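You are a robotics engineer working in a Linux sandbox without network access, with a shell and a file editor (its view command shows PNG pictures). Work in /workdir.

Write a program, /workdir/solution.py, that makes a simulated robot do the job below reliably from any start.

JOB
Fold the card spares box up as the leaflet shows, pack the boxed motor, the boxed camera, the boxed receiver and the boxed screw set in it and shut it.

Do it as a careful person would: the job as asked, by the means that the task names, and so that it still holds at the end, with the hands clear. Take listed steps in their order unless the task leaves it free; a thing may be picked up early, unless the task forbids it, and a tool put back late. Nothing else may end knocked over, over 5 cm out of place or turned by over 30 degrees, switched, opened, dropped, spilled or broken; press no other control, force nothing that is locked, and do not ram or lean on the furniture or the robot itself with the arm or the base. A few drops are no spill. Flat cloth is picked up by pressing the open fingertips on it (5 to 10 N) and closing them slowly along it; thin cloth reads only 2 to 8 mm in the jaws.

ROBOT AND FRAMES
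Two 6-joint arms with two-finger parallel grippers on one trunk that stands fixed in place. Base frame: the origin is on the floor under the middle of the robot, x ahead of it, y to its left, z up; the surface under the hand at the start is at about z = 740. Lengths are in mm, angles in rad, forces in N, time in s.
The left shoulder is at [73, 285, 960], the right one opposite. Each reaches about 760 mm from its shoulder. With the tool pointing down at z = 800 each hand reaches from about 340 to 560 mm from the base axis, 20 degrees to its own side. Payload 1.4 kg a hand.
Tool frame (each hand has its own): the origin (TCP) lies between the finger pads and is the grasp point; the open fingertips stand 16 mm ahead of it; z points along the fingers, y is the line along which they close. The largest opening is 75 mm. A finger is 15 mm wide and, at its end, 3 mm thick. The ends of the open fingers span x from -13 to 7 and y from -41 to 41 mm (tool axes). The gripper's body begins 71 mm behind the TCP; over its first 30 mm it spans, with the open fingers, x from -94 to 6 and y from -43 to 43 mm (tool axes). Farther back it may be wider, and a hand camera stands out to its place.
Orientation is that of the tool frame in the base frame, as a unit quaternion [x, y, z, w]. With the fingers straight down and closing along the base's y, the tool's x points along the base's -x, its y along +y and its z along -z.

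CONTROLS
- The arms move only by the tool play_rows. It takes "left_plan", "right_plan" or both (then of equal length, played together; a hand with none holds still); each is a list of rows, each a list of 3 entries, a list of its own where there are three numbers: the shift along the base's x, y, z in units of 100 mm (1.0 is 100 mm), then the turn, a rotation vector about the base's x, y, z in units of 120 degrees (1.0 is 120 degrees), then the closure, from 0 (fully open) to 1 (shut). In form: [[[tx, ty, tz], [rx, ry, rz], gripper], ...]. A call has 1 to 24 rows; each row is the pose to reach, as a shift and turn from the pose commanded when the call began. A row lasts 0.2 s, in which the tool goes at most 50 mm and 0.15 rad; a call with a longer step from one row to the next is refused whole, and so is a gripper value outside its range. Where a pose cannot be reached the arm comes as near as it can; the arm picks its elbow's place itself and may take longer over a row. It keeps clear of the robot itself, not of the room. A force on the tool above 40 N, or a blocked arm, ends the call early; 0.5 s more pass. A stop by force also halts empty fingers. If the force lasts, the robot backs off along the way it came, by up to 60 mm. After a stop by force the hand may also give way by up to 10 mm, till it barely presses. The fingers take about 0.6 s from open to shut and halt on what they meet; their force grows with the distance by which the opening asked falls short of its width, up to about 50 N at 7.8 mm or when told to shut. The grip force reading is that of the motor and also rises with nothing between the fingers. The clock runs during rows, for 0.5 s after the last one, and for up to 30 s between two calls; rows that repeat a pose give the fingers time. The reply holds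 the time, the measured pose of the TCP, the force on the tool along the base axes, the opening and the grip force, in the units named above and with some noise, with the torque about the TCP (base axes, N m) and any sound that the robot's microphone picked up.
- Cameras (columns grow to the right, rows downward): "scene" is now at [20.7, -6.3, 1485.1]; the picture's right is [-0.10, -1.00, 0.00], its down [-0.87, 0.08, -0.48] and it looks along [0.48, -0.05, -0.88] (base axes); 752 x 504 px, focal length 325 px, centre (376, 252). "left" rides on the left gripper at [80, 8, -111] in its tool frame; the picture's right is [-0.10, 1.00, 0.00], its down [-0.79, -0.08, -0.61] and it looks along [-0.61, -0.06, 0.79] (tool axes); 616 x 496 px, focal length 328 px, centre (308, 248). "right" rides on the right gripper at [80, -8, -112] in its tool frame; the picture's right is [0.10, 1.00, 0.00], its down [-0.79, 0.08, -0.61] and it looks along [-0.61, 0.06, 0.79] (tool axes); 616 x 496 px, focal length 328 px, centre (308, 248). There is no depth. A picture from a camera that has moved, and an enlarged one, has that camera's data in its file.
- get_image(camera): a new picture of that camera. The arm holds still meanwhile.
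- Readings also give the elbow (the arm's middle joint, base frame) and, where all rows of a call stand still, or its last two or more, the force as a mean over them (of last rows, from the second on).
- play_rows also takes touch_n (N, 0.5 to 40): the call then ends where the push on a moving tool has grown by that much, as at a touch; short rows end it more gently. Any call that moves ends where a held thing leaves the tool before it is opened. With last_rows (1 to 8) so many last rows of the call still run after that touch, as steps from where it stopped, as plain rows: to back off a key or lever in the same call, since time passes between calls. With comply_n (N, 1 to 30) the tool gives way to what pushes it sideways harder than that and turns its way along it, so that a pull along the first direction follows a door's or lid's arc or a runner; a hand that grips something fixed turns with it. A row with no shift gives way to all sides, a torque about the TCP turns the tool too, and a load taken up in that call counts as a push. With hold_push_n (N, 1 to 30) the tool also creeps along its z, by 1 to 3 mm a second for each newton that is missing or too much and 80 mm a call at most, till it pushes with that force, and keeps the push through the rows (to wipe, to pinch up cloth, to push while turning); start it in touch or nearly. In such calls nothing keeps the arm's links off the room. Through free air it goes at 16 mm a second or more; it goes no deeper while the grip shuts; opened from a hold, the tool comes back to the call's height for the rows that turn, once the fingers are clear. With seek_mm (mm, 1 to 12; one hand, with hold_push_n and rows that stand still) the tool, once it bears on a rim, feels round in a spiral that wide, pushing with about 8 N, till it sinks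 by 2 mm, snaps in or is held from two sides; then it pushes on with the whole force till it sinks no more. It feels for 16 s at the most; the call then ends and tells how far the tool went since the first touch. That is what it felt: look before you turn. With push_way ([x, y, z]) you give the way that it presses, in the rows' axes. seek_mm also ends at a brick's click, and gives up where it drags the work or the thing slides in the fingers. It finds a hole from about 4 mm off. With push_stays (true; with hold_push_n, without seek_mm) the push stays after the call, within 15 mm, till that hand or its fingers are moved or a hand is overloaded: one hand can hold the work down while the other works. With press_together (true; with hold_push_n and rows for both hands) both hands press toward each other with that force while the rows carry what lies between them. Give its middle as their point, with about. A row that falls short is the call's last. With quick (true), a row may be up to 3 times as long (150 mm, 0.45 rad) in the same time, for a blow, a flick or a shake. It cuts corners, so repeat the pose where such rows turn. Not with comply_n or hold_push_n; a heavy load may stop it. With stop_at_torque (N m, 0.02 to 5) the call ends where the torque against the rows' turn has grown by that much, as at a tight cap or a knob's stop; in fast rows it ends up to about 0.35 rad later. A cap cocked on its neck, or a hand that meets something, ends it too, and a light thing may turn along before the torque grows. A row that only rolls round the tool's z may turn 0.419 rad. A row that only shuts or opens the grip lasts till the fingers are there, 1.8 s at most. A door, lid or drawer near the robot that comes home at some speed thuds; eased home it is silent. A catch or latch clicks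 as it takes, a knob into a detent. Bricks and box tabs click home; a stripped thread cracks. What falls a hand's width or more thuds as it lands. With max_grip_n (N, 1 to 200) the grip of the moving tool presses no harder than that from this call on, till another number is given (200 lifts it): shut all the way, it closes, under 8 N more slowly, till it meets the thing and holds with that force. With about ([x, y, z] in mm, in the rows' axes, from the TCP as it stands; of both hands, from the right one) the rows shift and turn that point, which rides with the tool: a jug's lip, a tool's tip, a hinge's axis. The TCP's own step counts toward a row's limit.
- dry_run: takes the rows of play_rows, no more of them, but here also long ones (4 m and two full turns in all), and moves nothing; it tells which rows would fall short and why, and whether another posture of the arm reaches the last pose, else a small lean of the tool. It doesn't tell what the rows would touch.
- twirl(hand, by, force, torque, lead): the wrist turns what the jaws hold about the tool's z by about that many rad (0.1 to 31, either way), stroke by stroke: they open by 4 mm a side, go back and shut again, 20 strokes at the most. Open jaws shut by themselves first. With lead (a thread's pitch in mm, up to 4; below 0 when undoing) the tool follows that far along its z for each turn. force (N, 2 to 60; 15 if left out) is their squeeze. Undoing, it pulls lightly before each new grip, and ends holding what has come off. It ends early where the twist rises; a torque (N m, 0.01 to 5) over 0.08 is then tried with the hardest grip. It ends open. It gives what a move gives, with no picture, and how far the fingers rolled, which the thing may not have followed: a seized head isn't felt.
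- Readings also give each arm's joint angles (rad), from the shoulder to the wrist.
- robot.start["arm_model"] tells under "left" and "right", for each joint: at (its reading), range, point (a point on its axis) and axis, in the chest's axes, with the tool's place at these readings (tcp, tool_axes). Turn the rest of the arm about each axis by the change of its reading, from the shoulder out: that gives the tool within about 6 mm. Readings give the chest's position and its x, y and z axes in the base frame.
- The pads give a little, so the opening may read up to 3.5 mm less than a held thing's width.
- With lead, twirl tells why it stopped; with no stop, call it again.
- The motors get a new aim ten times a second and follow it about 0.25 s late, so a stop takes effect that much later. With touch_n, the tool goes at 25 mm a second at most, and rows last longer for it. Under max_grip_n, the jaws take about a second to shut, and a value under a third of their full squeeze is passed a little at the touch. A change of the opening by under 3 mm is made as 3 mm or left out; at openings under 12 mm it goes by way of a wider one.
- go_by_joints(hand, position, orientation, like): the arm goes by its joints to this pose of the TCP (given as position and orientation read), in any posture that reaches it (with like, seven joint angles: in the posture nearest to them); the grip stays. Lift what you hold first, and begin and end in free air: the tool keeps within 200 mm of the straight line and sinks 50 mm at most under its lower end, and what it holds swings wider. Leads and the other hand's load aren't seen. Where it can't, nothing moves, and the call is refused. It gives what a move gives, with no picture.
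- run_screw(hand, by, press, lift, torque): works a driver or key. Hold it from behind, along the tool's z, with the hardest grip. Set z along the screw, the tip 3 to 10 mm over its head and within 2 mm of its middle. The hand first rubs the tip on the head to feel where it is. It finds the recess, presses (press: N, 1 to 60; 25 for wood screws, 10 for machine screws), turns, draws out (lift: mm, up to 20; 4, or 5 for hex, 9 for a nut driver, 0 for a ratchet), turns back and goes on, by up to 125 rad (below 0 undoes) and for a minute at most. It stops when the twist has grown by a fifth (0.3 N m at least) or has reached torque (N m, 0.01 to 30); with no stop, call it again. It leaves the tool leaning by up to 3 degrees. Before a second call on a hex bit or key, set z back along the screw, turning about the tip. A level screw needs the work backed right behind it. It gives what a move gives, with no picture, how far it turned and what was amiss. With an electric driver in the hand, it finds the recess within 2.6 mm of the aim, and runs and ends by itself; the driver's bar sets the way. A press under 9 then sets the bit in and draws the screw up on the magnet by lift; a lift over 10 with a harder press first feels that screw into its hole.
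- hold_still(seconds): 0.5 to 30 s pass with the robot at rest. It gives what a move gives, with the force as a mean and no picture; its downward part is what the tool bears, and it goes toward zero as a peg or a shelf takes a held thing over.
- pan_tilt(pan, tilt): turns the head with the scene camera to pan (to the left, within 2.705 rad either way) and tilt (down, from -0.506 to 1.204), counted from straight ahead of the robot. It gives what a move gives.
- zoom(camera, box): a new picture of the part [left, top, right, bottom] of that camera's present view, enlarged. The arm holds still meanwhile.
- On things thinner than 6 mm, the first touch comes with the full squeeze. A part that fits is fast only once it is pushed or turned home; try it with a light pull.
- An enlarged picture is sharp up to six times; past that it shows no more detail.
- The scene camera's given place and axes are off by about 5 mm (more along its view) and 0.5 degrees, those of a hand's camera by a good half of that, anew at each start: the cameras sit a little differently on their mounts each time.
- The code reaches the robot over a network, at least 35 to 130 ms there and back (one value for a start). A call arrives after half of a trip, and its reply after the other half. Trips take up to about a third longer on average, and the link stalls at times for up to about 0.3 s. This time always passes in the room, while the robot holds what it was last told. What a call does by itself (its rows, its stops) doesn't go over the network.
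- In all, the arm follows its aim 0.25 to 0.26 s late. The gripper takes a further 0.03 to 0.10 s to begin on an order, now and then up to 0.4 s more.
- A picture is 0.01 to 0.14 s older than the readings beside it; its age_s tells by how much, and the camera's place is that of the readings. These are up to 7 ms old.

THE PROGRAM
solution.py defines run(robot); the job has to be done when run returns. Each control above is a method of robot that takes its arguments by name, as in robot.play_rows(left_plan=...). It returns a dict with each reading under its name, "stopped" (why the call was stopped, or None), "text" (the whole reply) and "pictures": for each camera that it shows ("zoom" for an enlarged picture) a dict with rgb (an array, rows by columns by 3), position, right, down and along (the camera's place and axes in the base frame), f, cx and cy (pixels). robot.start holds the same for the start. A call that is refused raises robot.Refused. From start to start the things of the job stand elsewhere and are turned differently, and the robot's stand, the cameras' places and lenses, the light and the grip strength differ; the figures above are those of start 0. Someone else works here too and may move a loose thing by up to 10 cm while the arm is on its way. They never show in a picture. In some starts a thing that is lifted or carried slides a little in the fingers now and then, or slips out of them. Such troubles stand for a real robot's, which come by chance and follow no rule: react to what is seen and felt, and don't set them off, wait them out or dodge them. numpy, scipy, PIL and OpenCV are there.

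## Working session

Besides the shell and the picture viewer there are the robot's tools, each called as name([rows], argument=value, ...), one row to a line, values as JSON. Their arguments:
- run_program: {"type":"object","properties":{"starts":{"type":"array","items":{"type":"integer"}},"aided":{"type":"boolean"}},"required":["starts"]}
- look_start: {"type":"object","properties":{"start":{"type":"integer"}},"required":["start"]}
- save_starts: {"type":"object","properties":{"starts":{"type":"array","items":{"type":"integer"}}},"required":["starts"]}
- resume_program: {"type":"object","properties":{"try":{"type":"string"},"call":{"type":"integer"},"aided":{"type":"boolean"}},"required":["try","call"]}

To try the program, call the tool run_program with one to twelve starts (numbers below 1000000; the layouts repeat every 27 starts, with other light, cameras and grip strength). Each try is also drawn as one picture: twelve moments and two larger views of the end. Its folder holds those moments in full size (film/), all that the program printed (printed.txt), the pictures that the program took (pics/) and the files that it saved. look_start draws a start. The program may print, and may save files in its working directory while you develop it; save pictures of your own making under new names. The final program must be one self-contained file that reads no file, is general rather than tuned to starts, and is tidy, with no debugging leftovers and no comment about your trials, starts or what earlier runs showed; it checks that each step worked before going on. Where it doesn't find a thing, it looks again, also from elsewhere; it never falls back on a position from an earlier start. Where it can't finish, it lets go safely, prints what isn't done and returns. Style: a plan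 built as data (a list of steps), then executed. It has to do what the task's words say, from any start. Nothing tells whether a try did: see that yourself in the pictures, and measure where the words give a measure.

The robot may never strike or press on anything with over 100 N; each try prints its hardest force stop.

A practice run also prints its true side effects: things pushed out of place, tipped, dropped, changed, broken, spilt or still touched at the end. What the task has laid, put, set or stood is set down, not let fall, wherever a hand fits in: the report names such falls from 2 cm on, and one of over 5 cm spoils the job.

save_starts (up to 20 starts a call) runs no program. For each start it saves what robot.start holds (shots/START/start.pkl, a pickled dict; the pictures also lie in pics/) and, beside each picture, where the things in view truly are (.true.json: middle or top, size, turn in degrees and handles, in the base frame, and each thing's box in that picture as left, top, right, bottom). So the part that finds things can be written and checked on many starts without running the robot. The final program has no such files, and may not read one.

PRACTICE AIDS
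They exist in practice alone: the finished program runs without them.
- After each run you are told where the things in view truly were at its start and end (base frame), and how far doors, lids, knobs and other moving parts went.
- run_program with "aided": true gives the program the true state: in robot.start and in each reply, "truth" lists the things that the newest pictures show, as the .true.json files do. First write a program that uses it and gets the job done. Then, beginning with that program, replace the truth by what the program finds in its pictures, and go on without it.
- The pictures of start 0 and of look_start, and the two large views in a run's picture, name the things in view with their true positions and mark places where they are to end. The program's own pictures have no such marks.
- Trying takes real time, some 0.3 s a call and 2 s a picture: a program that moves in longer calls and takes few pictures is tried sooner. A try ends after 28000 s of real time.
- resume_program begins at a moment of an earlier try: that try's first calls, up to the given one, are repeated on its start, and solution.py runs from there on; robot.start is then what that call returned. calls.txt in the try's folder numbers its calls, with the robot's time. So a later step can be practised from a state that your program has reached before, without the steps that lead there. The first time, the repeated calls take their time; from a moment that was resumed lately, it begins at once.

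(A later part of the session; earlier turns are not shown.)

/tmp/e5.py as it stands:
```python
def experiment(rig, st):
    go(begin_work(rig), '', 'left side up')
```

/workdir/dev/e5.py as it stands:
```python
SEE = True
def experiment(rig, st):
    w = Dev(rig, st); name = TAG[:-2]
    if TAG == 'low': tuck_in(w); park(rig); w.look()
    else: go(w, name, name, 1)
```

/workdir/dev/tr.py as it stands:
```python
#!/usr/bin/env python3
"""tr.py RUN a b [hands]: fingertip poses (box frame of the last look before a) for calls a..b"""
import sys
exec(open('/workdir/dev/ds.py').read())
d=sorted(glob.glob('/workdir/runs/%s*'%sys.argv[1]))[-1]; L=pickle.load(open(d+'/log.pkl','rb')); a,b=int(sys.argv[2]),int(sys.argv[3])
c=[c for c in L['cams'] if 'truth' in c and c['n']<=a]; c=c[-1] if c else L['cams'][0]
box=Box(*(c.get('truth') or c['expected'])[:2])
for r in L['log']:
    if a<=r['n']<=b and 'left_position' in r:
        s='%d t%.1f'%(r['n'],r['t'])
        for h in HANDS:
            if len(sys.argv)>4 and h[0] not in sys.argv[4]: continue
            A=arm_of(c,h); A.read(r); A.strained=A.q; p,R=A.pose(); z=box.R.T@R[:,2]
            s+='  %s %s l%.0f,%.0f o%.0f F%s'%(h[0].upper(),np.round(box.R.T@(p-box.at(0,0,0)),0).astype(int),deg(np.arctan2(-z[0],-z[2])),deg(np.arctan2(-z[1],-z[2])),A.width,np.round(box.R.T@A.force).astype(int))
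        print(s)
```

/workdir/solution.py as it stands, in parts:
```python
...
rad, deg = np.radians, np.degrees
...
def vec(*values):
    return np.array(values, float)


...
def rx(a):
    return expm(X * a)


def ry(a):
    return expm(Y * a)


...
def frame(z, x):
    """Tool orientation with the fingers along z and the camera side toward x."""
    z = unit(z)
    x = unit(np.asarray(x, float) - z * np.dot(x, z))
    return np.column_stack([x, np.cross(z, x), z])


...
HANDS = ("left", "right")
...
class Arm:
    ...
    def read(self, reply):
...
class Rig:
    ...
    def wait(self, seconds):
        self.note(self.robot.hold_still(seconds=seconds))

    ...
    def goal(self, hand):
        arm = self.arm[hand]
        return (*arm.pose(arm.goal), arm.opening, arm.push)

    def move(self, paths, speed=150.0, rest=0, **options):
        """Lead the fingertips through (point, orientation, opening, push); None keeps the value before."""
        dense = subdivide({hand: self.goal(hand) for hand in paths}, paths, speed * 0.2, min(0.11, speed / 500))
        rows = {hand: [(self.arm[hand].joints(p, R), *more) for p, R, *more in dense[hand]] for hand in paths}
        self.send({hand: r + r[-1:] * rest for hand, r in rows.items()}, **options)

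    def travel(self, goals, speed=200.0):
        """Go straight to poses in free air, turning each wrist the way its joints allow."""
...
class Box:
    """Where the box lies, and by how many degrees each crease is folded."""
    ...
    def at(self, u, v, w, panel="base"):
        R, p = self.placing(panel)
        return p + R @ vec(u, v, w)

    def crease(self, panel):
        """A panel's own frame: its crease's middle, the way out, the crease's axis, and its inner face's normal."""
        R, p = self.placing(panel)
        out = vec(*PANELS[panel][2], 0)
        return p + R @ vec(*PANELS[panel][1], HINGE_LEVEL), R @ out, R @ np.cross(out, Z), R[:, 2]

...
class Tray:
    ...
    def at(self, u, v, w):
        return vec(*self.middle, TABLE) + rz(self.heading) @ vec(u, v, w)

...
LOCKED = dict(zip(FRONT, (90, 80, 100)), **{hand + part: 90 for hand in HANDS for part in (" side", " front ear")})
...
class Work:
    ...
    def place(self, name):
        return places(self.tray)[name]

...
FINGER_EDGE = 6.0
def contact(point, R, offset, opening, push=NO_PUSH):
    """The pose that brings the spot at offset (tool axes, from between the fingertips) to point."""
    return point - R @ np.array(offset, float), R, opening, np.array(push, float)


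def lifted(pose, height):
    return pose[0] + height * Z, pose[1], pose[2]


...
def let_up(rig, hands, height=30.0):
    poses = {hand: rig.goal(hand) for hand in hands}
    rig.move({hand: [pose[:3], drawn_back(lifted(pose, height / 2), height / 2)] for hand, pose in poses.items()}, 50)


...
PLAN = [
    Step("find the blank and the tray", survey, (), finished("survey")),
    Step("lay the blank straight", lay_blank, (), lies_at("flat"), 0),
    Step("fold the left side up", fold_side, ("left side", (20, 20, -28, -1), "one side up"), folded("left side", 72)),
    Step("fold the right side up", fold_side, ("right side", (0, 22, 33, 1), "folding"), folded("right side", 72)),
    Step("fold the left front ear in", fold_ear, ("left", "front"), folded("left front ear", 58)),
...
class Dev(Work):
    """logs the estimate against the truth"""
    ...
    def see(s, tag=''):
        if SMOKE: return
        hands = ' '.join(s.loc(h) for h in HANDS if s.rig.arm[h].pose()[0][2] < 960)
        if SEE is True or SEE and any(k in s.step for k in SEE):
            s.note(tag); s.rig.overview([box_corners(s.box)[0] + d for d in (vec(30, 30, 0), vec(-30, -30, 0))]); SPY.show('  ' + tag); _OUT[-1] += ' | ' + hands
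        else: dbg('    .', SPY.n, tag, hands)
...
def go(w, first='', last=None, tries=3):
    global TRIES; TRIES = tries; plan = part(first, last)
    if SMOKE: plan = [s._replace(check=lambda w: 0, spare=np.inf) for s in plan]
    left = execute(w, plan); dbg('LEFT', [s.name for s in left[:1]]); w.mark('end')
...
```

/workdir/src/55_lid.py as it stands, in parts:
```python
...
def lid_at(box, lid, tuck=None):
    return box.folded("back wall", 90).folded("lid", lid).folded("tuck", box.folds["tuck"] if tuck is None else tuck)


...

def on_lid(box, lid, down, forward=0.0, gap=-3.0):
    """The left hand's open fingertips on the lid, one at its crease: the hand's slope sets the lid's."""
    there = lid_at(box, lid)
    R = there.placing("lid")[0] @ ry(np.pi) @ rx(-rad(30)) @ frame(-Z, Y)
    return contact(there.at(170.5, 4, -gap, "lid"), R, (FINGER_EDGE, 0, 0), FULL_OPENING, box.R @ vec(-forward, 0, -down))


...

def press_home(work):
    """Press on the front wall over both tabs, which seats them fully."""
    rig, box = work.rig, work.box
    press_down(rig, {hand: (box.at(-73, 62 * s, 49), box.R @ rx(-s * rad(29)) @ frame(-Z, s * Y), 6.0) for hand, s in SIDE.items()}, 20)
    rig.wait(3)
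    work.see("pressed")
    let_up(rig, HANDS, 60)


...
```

resume_program(try="062_start5", call=415, aided=true)

```text
start 5: the program ran to its end; ended at 1175 s after 55 calls; force stops 0; side effects: none; picture: runs/063_start5/film.png
truly, at the start (base frame, mm): card spares box middle [397.0, 174.0, 741.0], turned -80.0 degrees; boxed motor middle [279.0, -50.0, 759.0], turned -92.0 degrees; card spares box inside top [398.0, 174.0, 743.0], turned -80.0 degrees; boxed camera middle [281.0, -139.0, 758.0], turned -85.0 degrees; boxed receiver middle [371.0, -49.0, 754.0], turned -92.0 degrees; boxed screw set middle [373.0, -139.0, 755.0], turned -85.0 degrees; order tray middle [326.0, -94.0, 745.0], turned -89.0 degrees; card spares box front wall middle [299.0, 157.0, 741.0], turned to -0.0 degrees (shut 90.0, open 0.0); card spares box wall top middle [273.0, 153.0, 741.0], turned to -0.0 degrees (shut 90.0, open 0.0); card spares box right front ear middle [316.0, 40.0, 741.0], turned to -0.0 degrees (shut 90.0, open 0.0); card spares box inner wall middle [248.0, 149.0, 741.0], turned to 0.0 degrees (shut 90.0, open 0.0); card spares box right side middle [416.0, 56.0, 741.0], turned to 0.0 degrees (shut 90.0, open 0.0); card spares box left front ear middle [276.0, 274.0, 741.0], turned to -0.0 degrees (shut 90.0, open 0.0); card spares box left side middle [377.0, 291.0, 741.0], turned to 0.0 degrees (shut 90.0, open 0.0); card spares box back wall middle [494.0, 190.0, 741.0], turned to -0.0 degrees (shut 90.0, open 0.0); card spares box right back ear middle [514.0, 73.0, 741.0], turned to 0.0 degrees (shut 90.0, open 0.0)
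truly, at the end (base frame, mm): card spares box middle [374.0, 164.0, 741.0], turned -78.0 degrees; boxed motor middle [347.0, 198.0, 758.0], turned -79.0 degrees; card spares box inside top [376.0, 165.0, 743.0], turned -78.0 degrees; boxed camera middle [360.0, 125.0, 757.0], turned -79.0 degrees; boxed receiver middle [399.0, 211.0, 753.0], turned -78.0 degrees; boxed screw set middle [415.0, 135.0, 754.0], turned -78.0 degrees; card spares box left side middle [354.0, 259.0, 764.0], turned to 90.0 degrees (shut 90.0, open 0.0); card spares box left lid wing middle [360.0, 256.0, 766.0], turned to 88.0 degrees (shut 90.0, open 0.0); card spares box left front ear middle [288.0, 216.0, 764.0], turned to 89.6 degrees (shut 90.0, open 0.0); card spares box wall top middle [302.0, 149.0, 787.0], turned to 79.6 degrees (shut 90.0, open 0.0); card spares box left back ear middle [432.0, 249.0, 764.0], turned to 89.4 degrees (shut 90.0, open 0.0); card spares box lid middle [381.0, 166.0, 783.0], turned to 95.3 degrees (shut 90.0, open 0.0); card spares box inner wall middle [306.0, 150.0, 766.0], turned to 99.3 degrees (shut 90.0, open 0.0); card spares box front wall middle [299.0, 148.0, 764.0], turned to 89.5 degrees (shut 90.0, open 0.0); card spares box lid flap middle [311.0, 151.0, 762.0], turned to 84.3 degrees (shut 90.0, open 0.0); card spares box back wall middle [450.0, 180.0, 764.0], turned to 87.3 degrees (shut 90.0, open 0.0)
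truly, parts that move: card spares box front wall turns from 90 (shut) to 0 (open) degrees: -0 at the start, -0 to 97.5 on the way, 89.5 at the end; card spares box wall top turns from 90 (shut) to 0 (open) degrees: -0 at the start, -0 to 97.6 on the way, 79.6 at the end; card spares box right front ear turns from 90 (shut) to 0 (open) degrees: -0 at the start, -27.1 to 158.5 on the way, 89.6 at the end; card spares box inner wall turns from 90 (shut) to 0 (open) degrees: 0 at the start, 0 to 109.6 on the way, 99.3 at the end; card spares box right side turns from 90 (shut) to 0 (open) degrees: 0 at the start, -0.1 to 147.4 on the way, 89.7 at the end; card spares box left front ear turns from 90 (shut) to 0 (open) degrees: -0 at the start, -23.3 to 142.7 on the way, 89.6 at the end; card spares box left side turns from 90 (shut) to 0 (open) degrees: 0 at the start, 0 to 146.1 on the way, 90 at the end; card spares box back wall turns from 90 (shut) to 0 (open) degrees: -0 at the start, -0.2 to 90.8 on the way, 87.3 at the end
```

```bash
cd /workdir; dev/oo 063 . 170; ls runs/063_start5/pics | tr '\n' ' '; cat runs/062_start5/calls.txt | sed -n '432,440p' | cut -c1-200; python3 dev/tr.py 062_start5 433 438 r
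```

```text
M shut the lid 0
422 HELD 375,170,10 m0.81 err -0,0,0.3 p-0/0 F=90 top=80 in=100 B=43 lid=0 tk=56 L=90 lfe=90 lbe=92 lw=87 R=90 rfe=90 rbe=93 rw=87
429 120 | 376,166,741 -80 0 llw=88 lid=28 lf=56 rlw=88 | L [ 25 51 151] l0,40 o0.0 F[ 5 3 -1] R [-74 -60 39] l1,-56 o8.7 F[-2 0 5]
432 HELD 373,169,11 m0.72 err -1,-1,0.3 p-0/0 B=90 
M leant
435 thumb | 374,165,741 -78 0 lid=34 lf=73 | L [ 27 50 150] l2,40 o0.0 F[ 3 1 -1] R [-26 -20 165] l-18,-39 o0.0 F[2 1 3]
437 left off | 374,165,741 -78 0 | L [ 27 62 189] l2,41 o0.0 F[ 0 0 -3] R [-26 -20 166] l-18,-39 o0.0 F[2 1 3]
439 alone | 374,165,741 -78 0 lid=64 | L [ 25 62 190] l2,41 o0.0 F[ 0 0 -1] R [-80 -22 89] l-11,-38 o0.0 F[ 0 -1 2]
443 hover | 374,165,741 -78 0 | L [41 -1 78] l21,32 o74.7 F[-4 1 0] R [-80 -21 88] l-11,-38 o0.0 F[-1 0 3]
445 backed | 374,165,741 -78 0 lid=70 lf=59 | L [32 -2 69] l23,32 o74.4 F[ 1 0 12] R [-68 -23 95] l-14,-38 o0.0 F[-2 0 -2]
447 held | 374,165,741 -78 0 lf=56 | L [32 -2 69] l23,32 o74.4 F[ 1 0 12] R [-87 -20 101] l-11,-38 o0.0 F[ 3 3 -1]
M low
449 before | 374,165,741 -78 0 | L [32 -2 68] l23,32 o74.4 F[ 0 1 12] R [-101 10 67] l5,-39 o0.0 F[-4 -3 1]
451 sweep | 374,165,741 -78 0 | L [31 -2 69] l23,32 o74.4 F[ 3 1 11] R [-93 8 65] l6,-38 o0.0 F[-5 -3 0]
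453 sweep | 374,165,741 -78 0 lf=78 | L [30 -3 69] l23,33 o74.4 F[ 3 2 15] R [-81 7 62] l3,-38 o0.0 F[0 3 0]
455 sweep | 374,165,741 -79 0 lf=88 | L [30 -4 69] l23,33 o74.7 F[ 4 2 11] R [-76 7 56] l-1,-38 o0.0 F[ 0 3 -1]
457 sweep | 374,165,741 -78 0 lid=67 lf=96 | L [31 -4 69] l23,33 o74.7 F[ 5 1 13] R [-70 7 60] l-6,-38 o0.0 F[-1 4 -1]
459 sweep | 374,165,741 -78 0 lf=104 | L [31 -5 69] l23,33 o74.7 F[ 6 0 14] R [-63 6 58] l-14,-38 o0.0 F[-3 4 -2]
461 in | 374,164,741 -78 0 lid=82 | L [24 -3 56] l9,32 o74.7 F[ 5 0 16] R [-66 2 49] l-20,-38 o0.0 F[0 3 0]
463 off | 373,164,741 -78 0 B=86 lbe=89 lid=86 lf=90 rbe=89 | L [30 -2 56] l8,31 o74.4 F[-2 1 12] R [-90 -12 81] l-19,-39 o0.0 F[ 1 3 -1]
465 home | 374,164,741 -78 0 lid=95 lf=84 | L [28 -3 50] l2,30 o74.4 F[ 0 2 17] R [-91 -13 80] l-19,-39 o0.0 F[ 1 4 -1]
469 LOOK 373,167,12 m0.84 err 1,-0,0.0 tk=84(90!) lbe=89(97!) rbe=95 
LEFT []
M end
469_zoom.json 469_zoom.png 476_zoom.json 476_zoom.png 484_zoom.json 484_zoom.png 487_zoom.json 487_zoom.png 490_zoom.json 490_zoom.png 492_zoom.json 492_zoom.png 494_zoom.json 494_zoom.png 498_zoom.json 498_zoom.png 500_zoom.json 500_zoom.png 502_zoom.json 502_zoom.png 504_zoom.json 504_zoom.png 506_zoom.json 506_zoom.png 508_zoom.json 508_zoom.png 510_zoom.json 510_zoom.png 512_zoom.json 512_zoom.png 514_zoom.json 514_zoom.png 516_zoom.json 516_zoom.png 518_zoom.json 518_zoom.png 520_zoom.json 520_zoom.png 525_zoom.json 525_zoom.png 526_zoom.json 526_zoom.png 432 1118.7 s play_rows
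433 1120.1 s play_rows
434 1123.5 s play_rows
435 1128.9 s play_rows
436 1130.9 s play_rows
437 1132.2 s play_rows
438 1134.8 s play_rows
439 1136.0 s play_rows
440 1138.4 s play_rows
433 t1120.1  R [-26 -22 168] l-19,-39 o0 F[3 2 3]
434 t1123.5  R [-82 -24  89] l-10,-38 o0 F[0 0 0]
435 t1128.9  R [-81 -23  88] l-11,-38 o0 F[0 0 1]
436 t1130.9  R [-82 -23  88] l-11,-38 o0 F[0 1 2]
437 t1132.2  R [-82 -23  87] l-11,-38 o0 F[ 0 -1  2]
438 t1134.8  R [-65 -24  95] l-14,-38 o0 F[-1  1 -2]
```

```bash
cd /workdir
python3 - <<'E'
s=open('/workdir/src/55_lid.py').read()
a,b=s.index('def on_lid'),s.index('def press_home')
s=s[:a]+'''def astride(box, lid, tuck, lean, bending, closing, gap=0.0):
    """The right hand astride the lid's front edge: one fingertip on the tuck, the other just off the lid.

    It pushes with these moments (N mm) about the tuck's crease and the lid's.
    """
    there, turn = lid_at(box, lid, tuck), box.R @ ry(-rad(lean))
    point, outward = there.at(289, -8, 0, "tuck"), -there.crease("lid")[3]
    opening = float(np.clip(2 + (there.at(200, 0, 0, "lid") - point) @ outward / (turn[:, 0] @ outward), 32, 72))
    levers = [np.cross(there.crease(panel)[2], point - there.crease(panel)[0]) for panel in ("tuck", "lid")]
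    return contact(point + opening / 2 * turn[:, 0] + gap * Z, turn @ rx(rad(36)) @ frame(-Z, -Y), (FINGER_EDGE, 0, 0), opening,
                   np.linalg.pinv(levers) @ vec(bending, closing))


def backing(box, force, gap=0.0):
    """The left hand's fingers behind the back wall."""
    R = box.R @ ry(rad(12)) @ rx(-rad(38)) @ frame(-Z, -Y)
    return box.at(81 + gap, 0, 38), R, 0.0, -force * box.R[:, 0]


def cup(work, stages, speed):
    """Lead the right hand through stages astride the lid's edge; the left one takes its push at the back."""
    poses = [astride(work.box, *stage) for stage in stages]
    work.rig.move({"right": poses, "left": [backing(work.box, 0.8 + 1.2 * max(0.0, pose[3] @ work.box.R[:, 0])) for pose in poses]},
                  speed, rest=1)


def lower_lid(work):
    """The right hand takes the lid over by its front edge and draws it down; the left one goes behind the back wall."""
    rig, box = work.rig, work.box
    start, loose = box.folds["back wall"] + box.folds["lid"] - 90, box.folds["tuck"]
    above = astride(box, start, loose, -4, 0, 0, 22)
    rig.travel({"right": (above[0] + box.R @ vec(-10, -15, 10), *above[1:3])})
    rig.move({"right": [above, astride(box, start, loose, -4, 0, 0), astride(box, start + 6, loose + 15, -4, 50, 200)]}, 30, rest=1)
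    work.see("astride")
    pose = rig.goal("left")
    rig.move({"left": [(pose[0] + box.R @ vec(30, 5, 5), *pose[1:3]), lifted(backing(box, 0, 40), 60), backing(box, 0, 12), backing(box, 0)]}, 60)
    work.see("behind")
    cup(work, [(lid, tuck, -4, 48, 200) for lid, tuck in np.linspace((start + 6, loose + 15), (61, 72), 5)], 40)
    work.see("lowered")


def tuck_in(work):
    """Bend the tuck under with the front finger, lead it in behind the front wall and press the lid home with the rear one."""
    rig, box = work.rig, work.box
    cup(work, [(62, 85, -4, 100, 190), (63, 98, -4, 160, 180), (64, 110, -4, 225, 180)], 15)
    work.see("bent")
    cup(work, [(70, 110, 2, 225, 180), (75, 110, 7, 225, 200)], 20)
    work.see("75")
    cup(work, [(80, 108, 10, 215, 240)], 20)
    work.see("in")

    def pressing(lid, lean, force, opening):
        turn = box.R @ ry(-rad(lean))
        return contact(lid_at(box, lid).at(198, -8, 0, "lid") - opening / 2 * turn[:, 0], turn @ rx(rad(36)) @ frame(-Z, -Y),
                       (FINGER_EDGE, 0, 0), opening, -force * Z)

    rig.move({"right": [pressing(81, 6, 5, 72.0), pressing(83, -12, 7, 72.0)], "left": [backing(box, 1.5), backing(box, 1.5)]}, 25, rest=1)
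    work.see("off")
    rig.move({"right": [pressing(85, -10, 8, 48.0), pressing(90, -1, 10, 48.0)]}, 20, rest=2)
    work.see("home")
    rig.wait(15)
    rig.move({"left": [backing(box, 0, 15)]}, 40)
    let_up(rig, HANDS, 80)
    work.box = lid_at(box, 92, 85)


'''+s[b:]
open('/workdir/src/55_lid.py','w').write(s)
E
export OMP_NUM_THREADS=1 OPENBLAS_NUM_THREADS=1; LAY="5" dev/go dev/e5.py 062_start5 'shut the lid 0'; cp solution.py /tmp/sol_dev.py; cat > dev/e6.py <<'E'
def experiment(rig, st):
    import os
    w = Dev(rig, st); go(w, 'find', 'find'); w.box = Box(*w.place(os.environ.get('P', 'packing')), {**w.box.folds, **LOCKED, 'back wall': 43, 'tuck': 56, 'left wing': 88, 'right wing': 88, 'left back ear': 90, 'right back ear': 90})
    go(w, os.environ['A'], os.environ['B'])
E
A=shut B=shut LAY="0 2 3 7 8 9 11 14 20 21 23" dev/go dev/e6.py; cp /tmp/sol_dev.py solution.py
```

```text
plate right aim shut_lid 5:6 (1) cam
limit right j2 shut_lid 5:-10 (1) [368. 161. 963.]
hands aim shut_lid 5:-10 (1) cam/finger
smoke done 443 calls 325 rows
plate right aim shut_lid 14:-9 3:-0 23:2 21:2 11:4 0:5 (6) cam
hands aim shut_lid 21:-15 9:-14 8:-11 11:-11 2:-11 0:-11 (11) cam/finger
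limit right j2 shut_lid 21:-12 8:-10 (2) [355. 158. 969.]
tub left shut_lid 21:18 (1) body
smoke done 31 calls 335 rowsresume 062_start5 415
```

```bash
cd /workdir && ls && wc -l src/*.py
```

```text
dev
keep
pics
runs
shots
solution.py
src
start0
   66 src/10_math.py
  290 src/20_arm.py
  111 src/25_box.py
  158 src/30_vision.py
  198 src/35_track.py
  112 src/37_parts.py
  115 src/40_calib.py
   60 src/45_work.py
  416 src/50_fold.py
  273 src/55_lid.py
   92 src/60_pack.py
  141 src/70_plan.py
 2032 total
# NOTES (dev only)
Leaflet: 1 flat, 2 sides up, 3 four ears in, 4 front wall up, 5 roll inner wall over (tabs in slots), 6 back wall+lid up, 7 wings+tuck in, 8 lid shut (wings inside sides, tuck inside front wall).
Box frame: u front->back (angle = yaw+90deg), v left, origin base middle. table z=740, card ~2.6-3 thick, hinge z~741.4
 hinges: sides v=+-96.5 (to 142, u +-73.5); front u=-76.5; walltop u=-121.7; inner u=-128.6 (to -172.5, tabs to -175.3 at v 37..70; half w 94.3->91.3)
 ears hinge u=+-73.2, v 100.2..140.5; front to u=-132.6 (chamfer -112.5/130.5), back to 126 (chamfer 107/131)
 back u=76.5 (half w 97.3); lid hinge u=122.7; tuck hinge u=265.3 (half 87.3 -> 76 at 303); wings hinge v=91.5, to 129.8 (u 169..245)
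 slots u -73..-68.3, v 35..72
Layouts: box x 328..478, y 50..204, yaw -64..-121; tray 200x200x10 (floor z 744) ~280 to the right of box. motor 44x44x30 black, camera 52x38x28 orange, receiver 54x34x20 blue, screws 48x34x22 green. orange cloth behind tray, leaflet behind the blank, white bin at left.
truth lists only 16 things. run_program output is long (~2k tokens/start). dev/util.py: load/proj/rect helpers.
Kinematics exact (dev/lib.py fk/ik): base (60,+-300), shoulder +20 at z960, upper 264, forearm (245,60), wrist 74, tool z166.3 x44.
Dev: dev/mk.sh exp.py concatenates dev/lib.py + experiment into solution.py
Gripper: wedge fingers, straight edge on camera side (+x), flare to -x and outward y; camera = 22mm cube on a stalk. dev/m.py RUN|last cols width [names] -> pics/m.png montage. pics/ numbering != call numbers (match by order).
get_image replies hold no readings. 3 starts x (110 calls, 53 pics) = 3 min.
CALIB (dev/a1.py PnP on blank outline OUT in dev/util.py (good to 0.2mm; wing curve needs +1.5), dev/a2.py): true arm = wrist joint offsets (up to 7 deg) + base offset (up to 35mm, ~1deg) + wrist gravity flex 0.55deg/Nm + cam mount(2mm,.2deg); residual 0.7mm rms (backlash ~0.3deg). Scene cam error up to 18mm at table. Tracking lag (stiction) +-8..14mm.
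Joint dead band (lag by direction): j0 .4deg, j1 1.7, j2 .9, wrist .9 -> feedforward in joint space. force reading is NOT useful to recover cmd.
Real code in parts: src/10_math.py 20_arm.py 30_vision.py ... ; dev/b.sh EXP builds solution.py = src/* + dev/dbg.py + EXP
src 10..40 work: find_blank + calibrate (8 views/hand, 37 calls), feedforward tracking 1-2mm; settle() overshoots (not needed so far).
Experiments: def experiment(rig, st); dbg() -> out.txt (dev/o prints); mark(rig,tag,**extra) saves state; dev/b.sh EXP RUN TAG embeds state for resume_program. SPY.show() prints truth angles after a picture. 006_start1 call 37 = 'cal'.
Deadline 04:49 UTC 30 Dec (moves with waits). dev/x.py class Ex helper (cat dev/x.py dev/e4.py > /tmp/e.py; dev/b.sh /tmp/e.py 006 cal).
PHYSICS: flap lifted by friction with UPRIGHT finger (tilt 0 or -10), pressed 10mm beyond edge (~4N); tilt>=8deg outward rides over. Tip on card reads w=3.6, on table 0.7. Hold-down cmd w=-12 gives 8N. Wrist is soft (~0.5N/mm). White tub at left: left forearm hits it at 65deg outward tilt.
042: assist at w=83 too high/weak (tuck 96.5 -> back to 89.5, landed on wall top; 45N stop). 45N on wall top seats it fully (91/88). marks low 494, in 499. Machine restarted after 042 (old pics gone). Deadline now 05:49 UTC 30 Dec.
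043: passive shoehorn (R tip inside wall, lean 24) gets tuck(90) in (sticks a while), lid 92, NO click, springs open => no latch; hold must come from tuck spring (set ~55, max ~108) (+friction). Wing rear edges on ears hold B. Don't pre-bend lid crease (B must rise first). Replay of 470 calls takes ~20 min real.
PLAN C: tuck prefold only 108; close: L hook to total 148, R fingertip on tuck face r24, L moves to rear edge (r17) presses 12N, R pushes tuck to 103 + down (position feedback), R presses home, hold 20 s.
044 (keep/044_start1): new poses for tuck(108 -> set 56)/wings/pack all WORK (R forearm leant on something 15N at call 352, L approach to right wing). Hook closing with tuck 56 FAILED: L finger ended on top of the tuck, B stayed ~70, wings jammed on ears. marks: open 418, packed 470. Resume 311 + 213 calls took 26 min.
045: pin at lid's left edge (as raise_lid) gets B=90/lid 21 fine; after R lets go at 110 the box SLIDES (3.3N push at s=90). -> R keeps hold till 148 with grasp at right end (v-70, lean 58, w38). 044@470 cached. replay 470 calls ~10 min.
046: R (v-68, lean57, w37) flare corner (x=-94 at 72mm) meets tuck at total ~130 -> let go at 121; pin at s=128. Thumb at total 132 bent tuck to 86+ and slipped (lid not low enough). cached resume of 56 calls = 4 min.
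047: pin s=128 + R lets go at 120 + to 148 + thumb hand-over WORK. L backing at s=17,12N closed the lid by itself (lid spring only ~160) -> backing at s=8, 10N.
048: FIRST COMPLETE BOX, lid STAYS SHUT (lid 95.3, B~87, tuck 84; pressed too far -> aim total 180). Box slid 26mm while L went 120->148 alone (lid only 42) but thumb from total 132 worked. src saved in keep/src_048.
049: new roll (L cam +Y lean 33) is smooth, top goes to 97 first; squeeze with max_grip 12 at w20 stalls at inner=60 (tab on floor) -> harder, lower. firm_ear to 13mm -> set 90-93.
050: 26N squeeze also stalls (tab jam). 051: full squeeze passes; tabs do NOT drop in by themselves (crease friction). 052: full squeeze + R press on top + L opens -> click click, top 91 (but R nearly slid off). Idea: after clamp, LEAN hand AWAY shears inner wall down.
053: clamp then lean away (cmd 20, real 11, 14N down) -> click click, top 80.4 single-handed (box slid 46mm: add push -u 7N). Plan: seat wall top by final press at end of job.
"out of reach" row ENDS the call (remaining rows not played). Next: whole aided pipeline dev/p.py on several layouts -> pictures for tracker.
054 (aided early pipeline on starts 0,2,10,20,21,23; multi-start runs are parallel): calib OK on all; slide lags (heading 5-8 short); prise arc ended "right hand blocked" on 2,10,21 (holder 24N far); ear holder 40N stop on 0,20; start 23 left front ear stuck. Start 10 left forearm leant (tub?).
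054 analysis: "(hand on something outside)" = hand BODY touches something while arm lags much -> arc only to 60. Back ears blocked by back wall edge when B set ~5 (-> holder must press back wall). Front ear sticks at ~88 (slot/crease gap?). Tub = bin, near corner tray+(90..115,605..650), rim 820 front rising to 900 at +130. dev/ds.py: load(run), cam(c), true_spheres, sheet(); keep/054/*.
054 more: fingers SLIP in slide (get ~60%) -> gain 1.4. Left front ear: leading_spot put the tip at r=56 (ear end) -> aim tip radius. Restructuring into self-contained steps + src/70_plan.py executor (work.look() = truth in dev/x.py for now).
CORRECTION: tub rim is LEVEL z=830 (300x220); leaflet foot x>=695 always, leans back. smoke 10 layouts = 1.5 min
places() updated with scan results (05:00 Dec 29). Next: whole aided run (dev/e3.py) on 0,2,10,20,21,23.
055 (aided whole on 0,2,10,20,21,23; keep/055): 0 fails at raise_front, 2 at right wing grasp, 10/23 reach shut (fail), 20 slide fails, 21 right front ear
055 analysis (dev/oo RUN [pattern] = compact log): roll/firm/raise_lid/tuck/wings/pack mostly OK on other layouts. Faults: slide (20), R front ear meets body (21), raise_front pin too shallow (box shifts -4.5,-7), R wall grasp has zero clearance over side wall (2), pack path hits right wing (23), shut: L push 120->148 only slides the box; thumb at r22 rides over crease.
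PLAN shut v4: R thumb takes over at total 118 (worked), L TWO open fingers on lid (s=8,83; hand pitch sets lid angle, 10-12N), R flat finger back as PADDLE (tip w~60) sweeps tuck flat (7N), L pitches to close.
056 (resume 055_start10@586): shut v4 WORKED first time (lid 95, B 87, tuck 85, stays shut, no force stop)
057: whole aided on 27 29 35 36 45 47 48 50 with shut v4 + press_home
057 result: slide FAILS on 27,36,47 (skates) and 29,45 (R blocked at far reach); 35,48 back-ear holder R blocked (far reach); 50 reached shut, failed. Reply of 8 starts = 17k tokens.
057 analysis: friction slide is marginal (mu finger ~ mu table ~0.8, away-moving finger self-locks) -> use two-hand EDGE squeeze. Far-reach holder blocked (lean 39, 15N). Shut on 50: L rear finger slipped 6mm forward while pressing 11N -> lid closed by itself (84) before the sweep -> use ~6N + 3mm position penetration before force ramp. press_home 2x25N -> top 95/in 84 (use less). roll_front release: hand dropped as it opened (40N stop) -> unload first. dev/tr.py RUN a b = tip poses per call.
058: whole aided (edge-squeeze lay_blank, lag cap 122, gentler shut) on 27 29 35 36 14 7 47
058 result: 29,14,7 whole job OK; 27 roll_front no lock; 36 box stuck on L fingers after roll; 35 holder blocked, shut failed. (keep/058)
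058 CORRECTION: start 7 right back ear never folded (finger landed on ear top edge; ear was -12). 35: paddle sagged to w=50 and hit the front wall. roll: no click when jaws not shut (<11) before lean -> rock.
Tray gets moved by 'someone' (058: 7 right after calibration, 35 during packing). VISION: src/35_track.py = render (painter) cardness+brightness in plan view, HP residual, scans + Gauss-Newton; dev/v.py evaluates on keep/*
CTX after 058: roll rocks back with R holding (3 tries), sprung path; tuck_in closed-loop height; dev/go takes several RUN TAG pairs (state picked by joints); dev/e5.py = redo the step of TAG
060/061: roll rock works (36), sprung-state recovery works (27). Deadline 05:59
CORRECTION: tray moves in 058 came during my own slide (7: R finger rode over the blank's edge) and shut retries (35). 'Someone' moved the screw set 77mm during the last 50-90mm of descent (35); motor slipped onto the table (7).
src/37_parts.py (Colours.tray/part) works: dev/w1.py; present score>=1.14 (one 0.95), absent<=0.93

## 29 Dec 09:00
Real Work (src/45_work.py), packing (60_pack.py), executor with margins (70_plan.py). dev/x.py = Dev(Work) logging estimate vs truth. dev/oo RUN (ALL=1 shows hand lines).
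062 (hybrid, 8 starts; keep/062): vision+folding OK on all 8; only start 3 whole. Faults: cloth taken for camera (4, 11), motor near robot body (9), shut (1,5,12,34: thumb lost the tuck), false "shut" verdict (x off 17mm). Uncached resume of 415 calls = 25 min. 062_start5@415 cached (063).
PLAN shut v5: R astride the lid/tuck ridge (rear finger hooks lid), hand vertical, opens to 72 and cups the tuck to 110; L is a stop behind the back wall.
```

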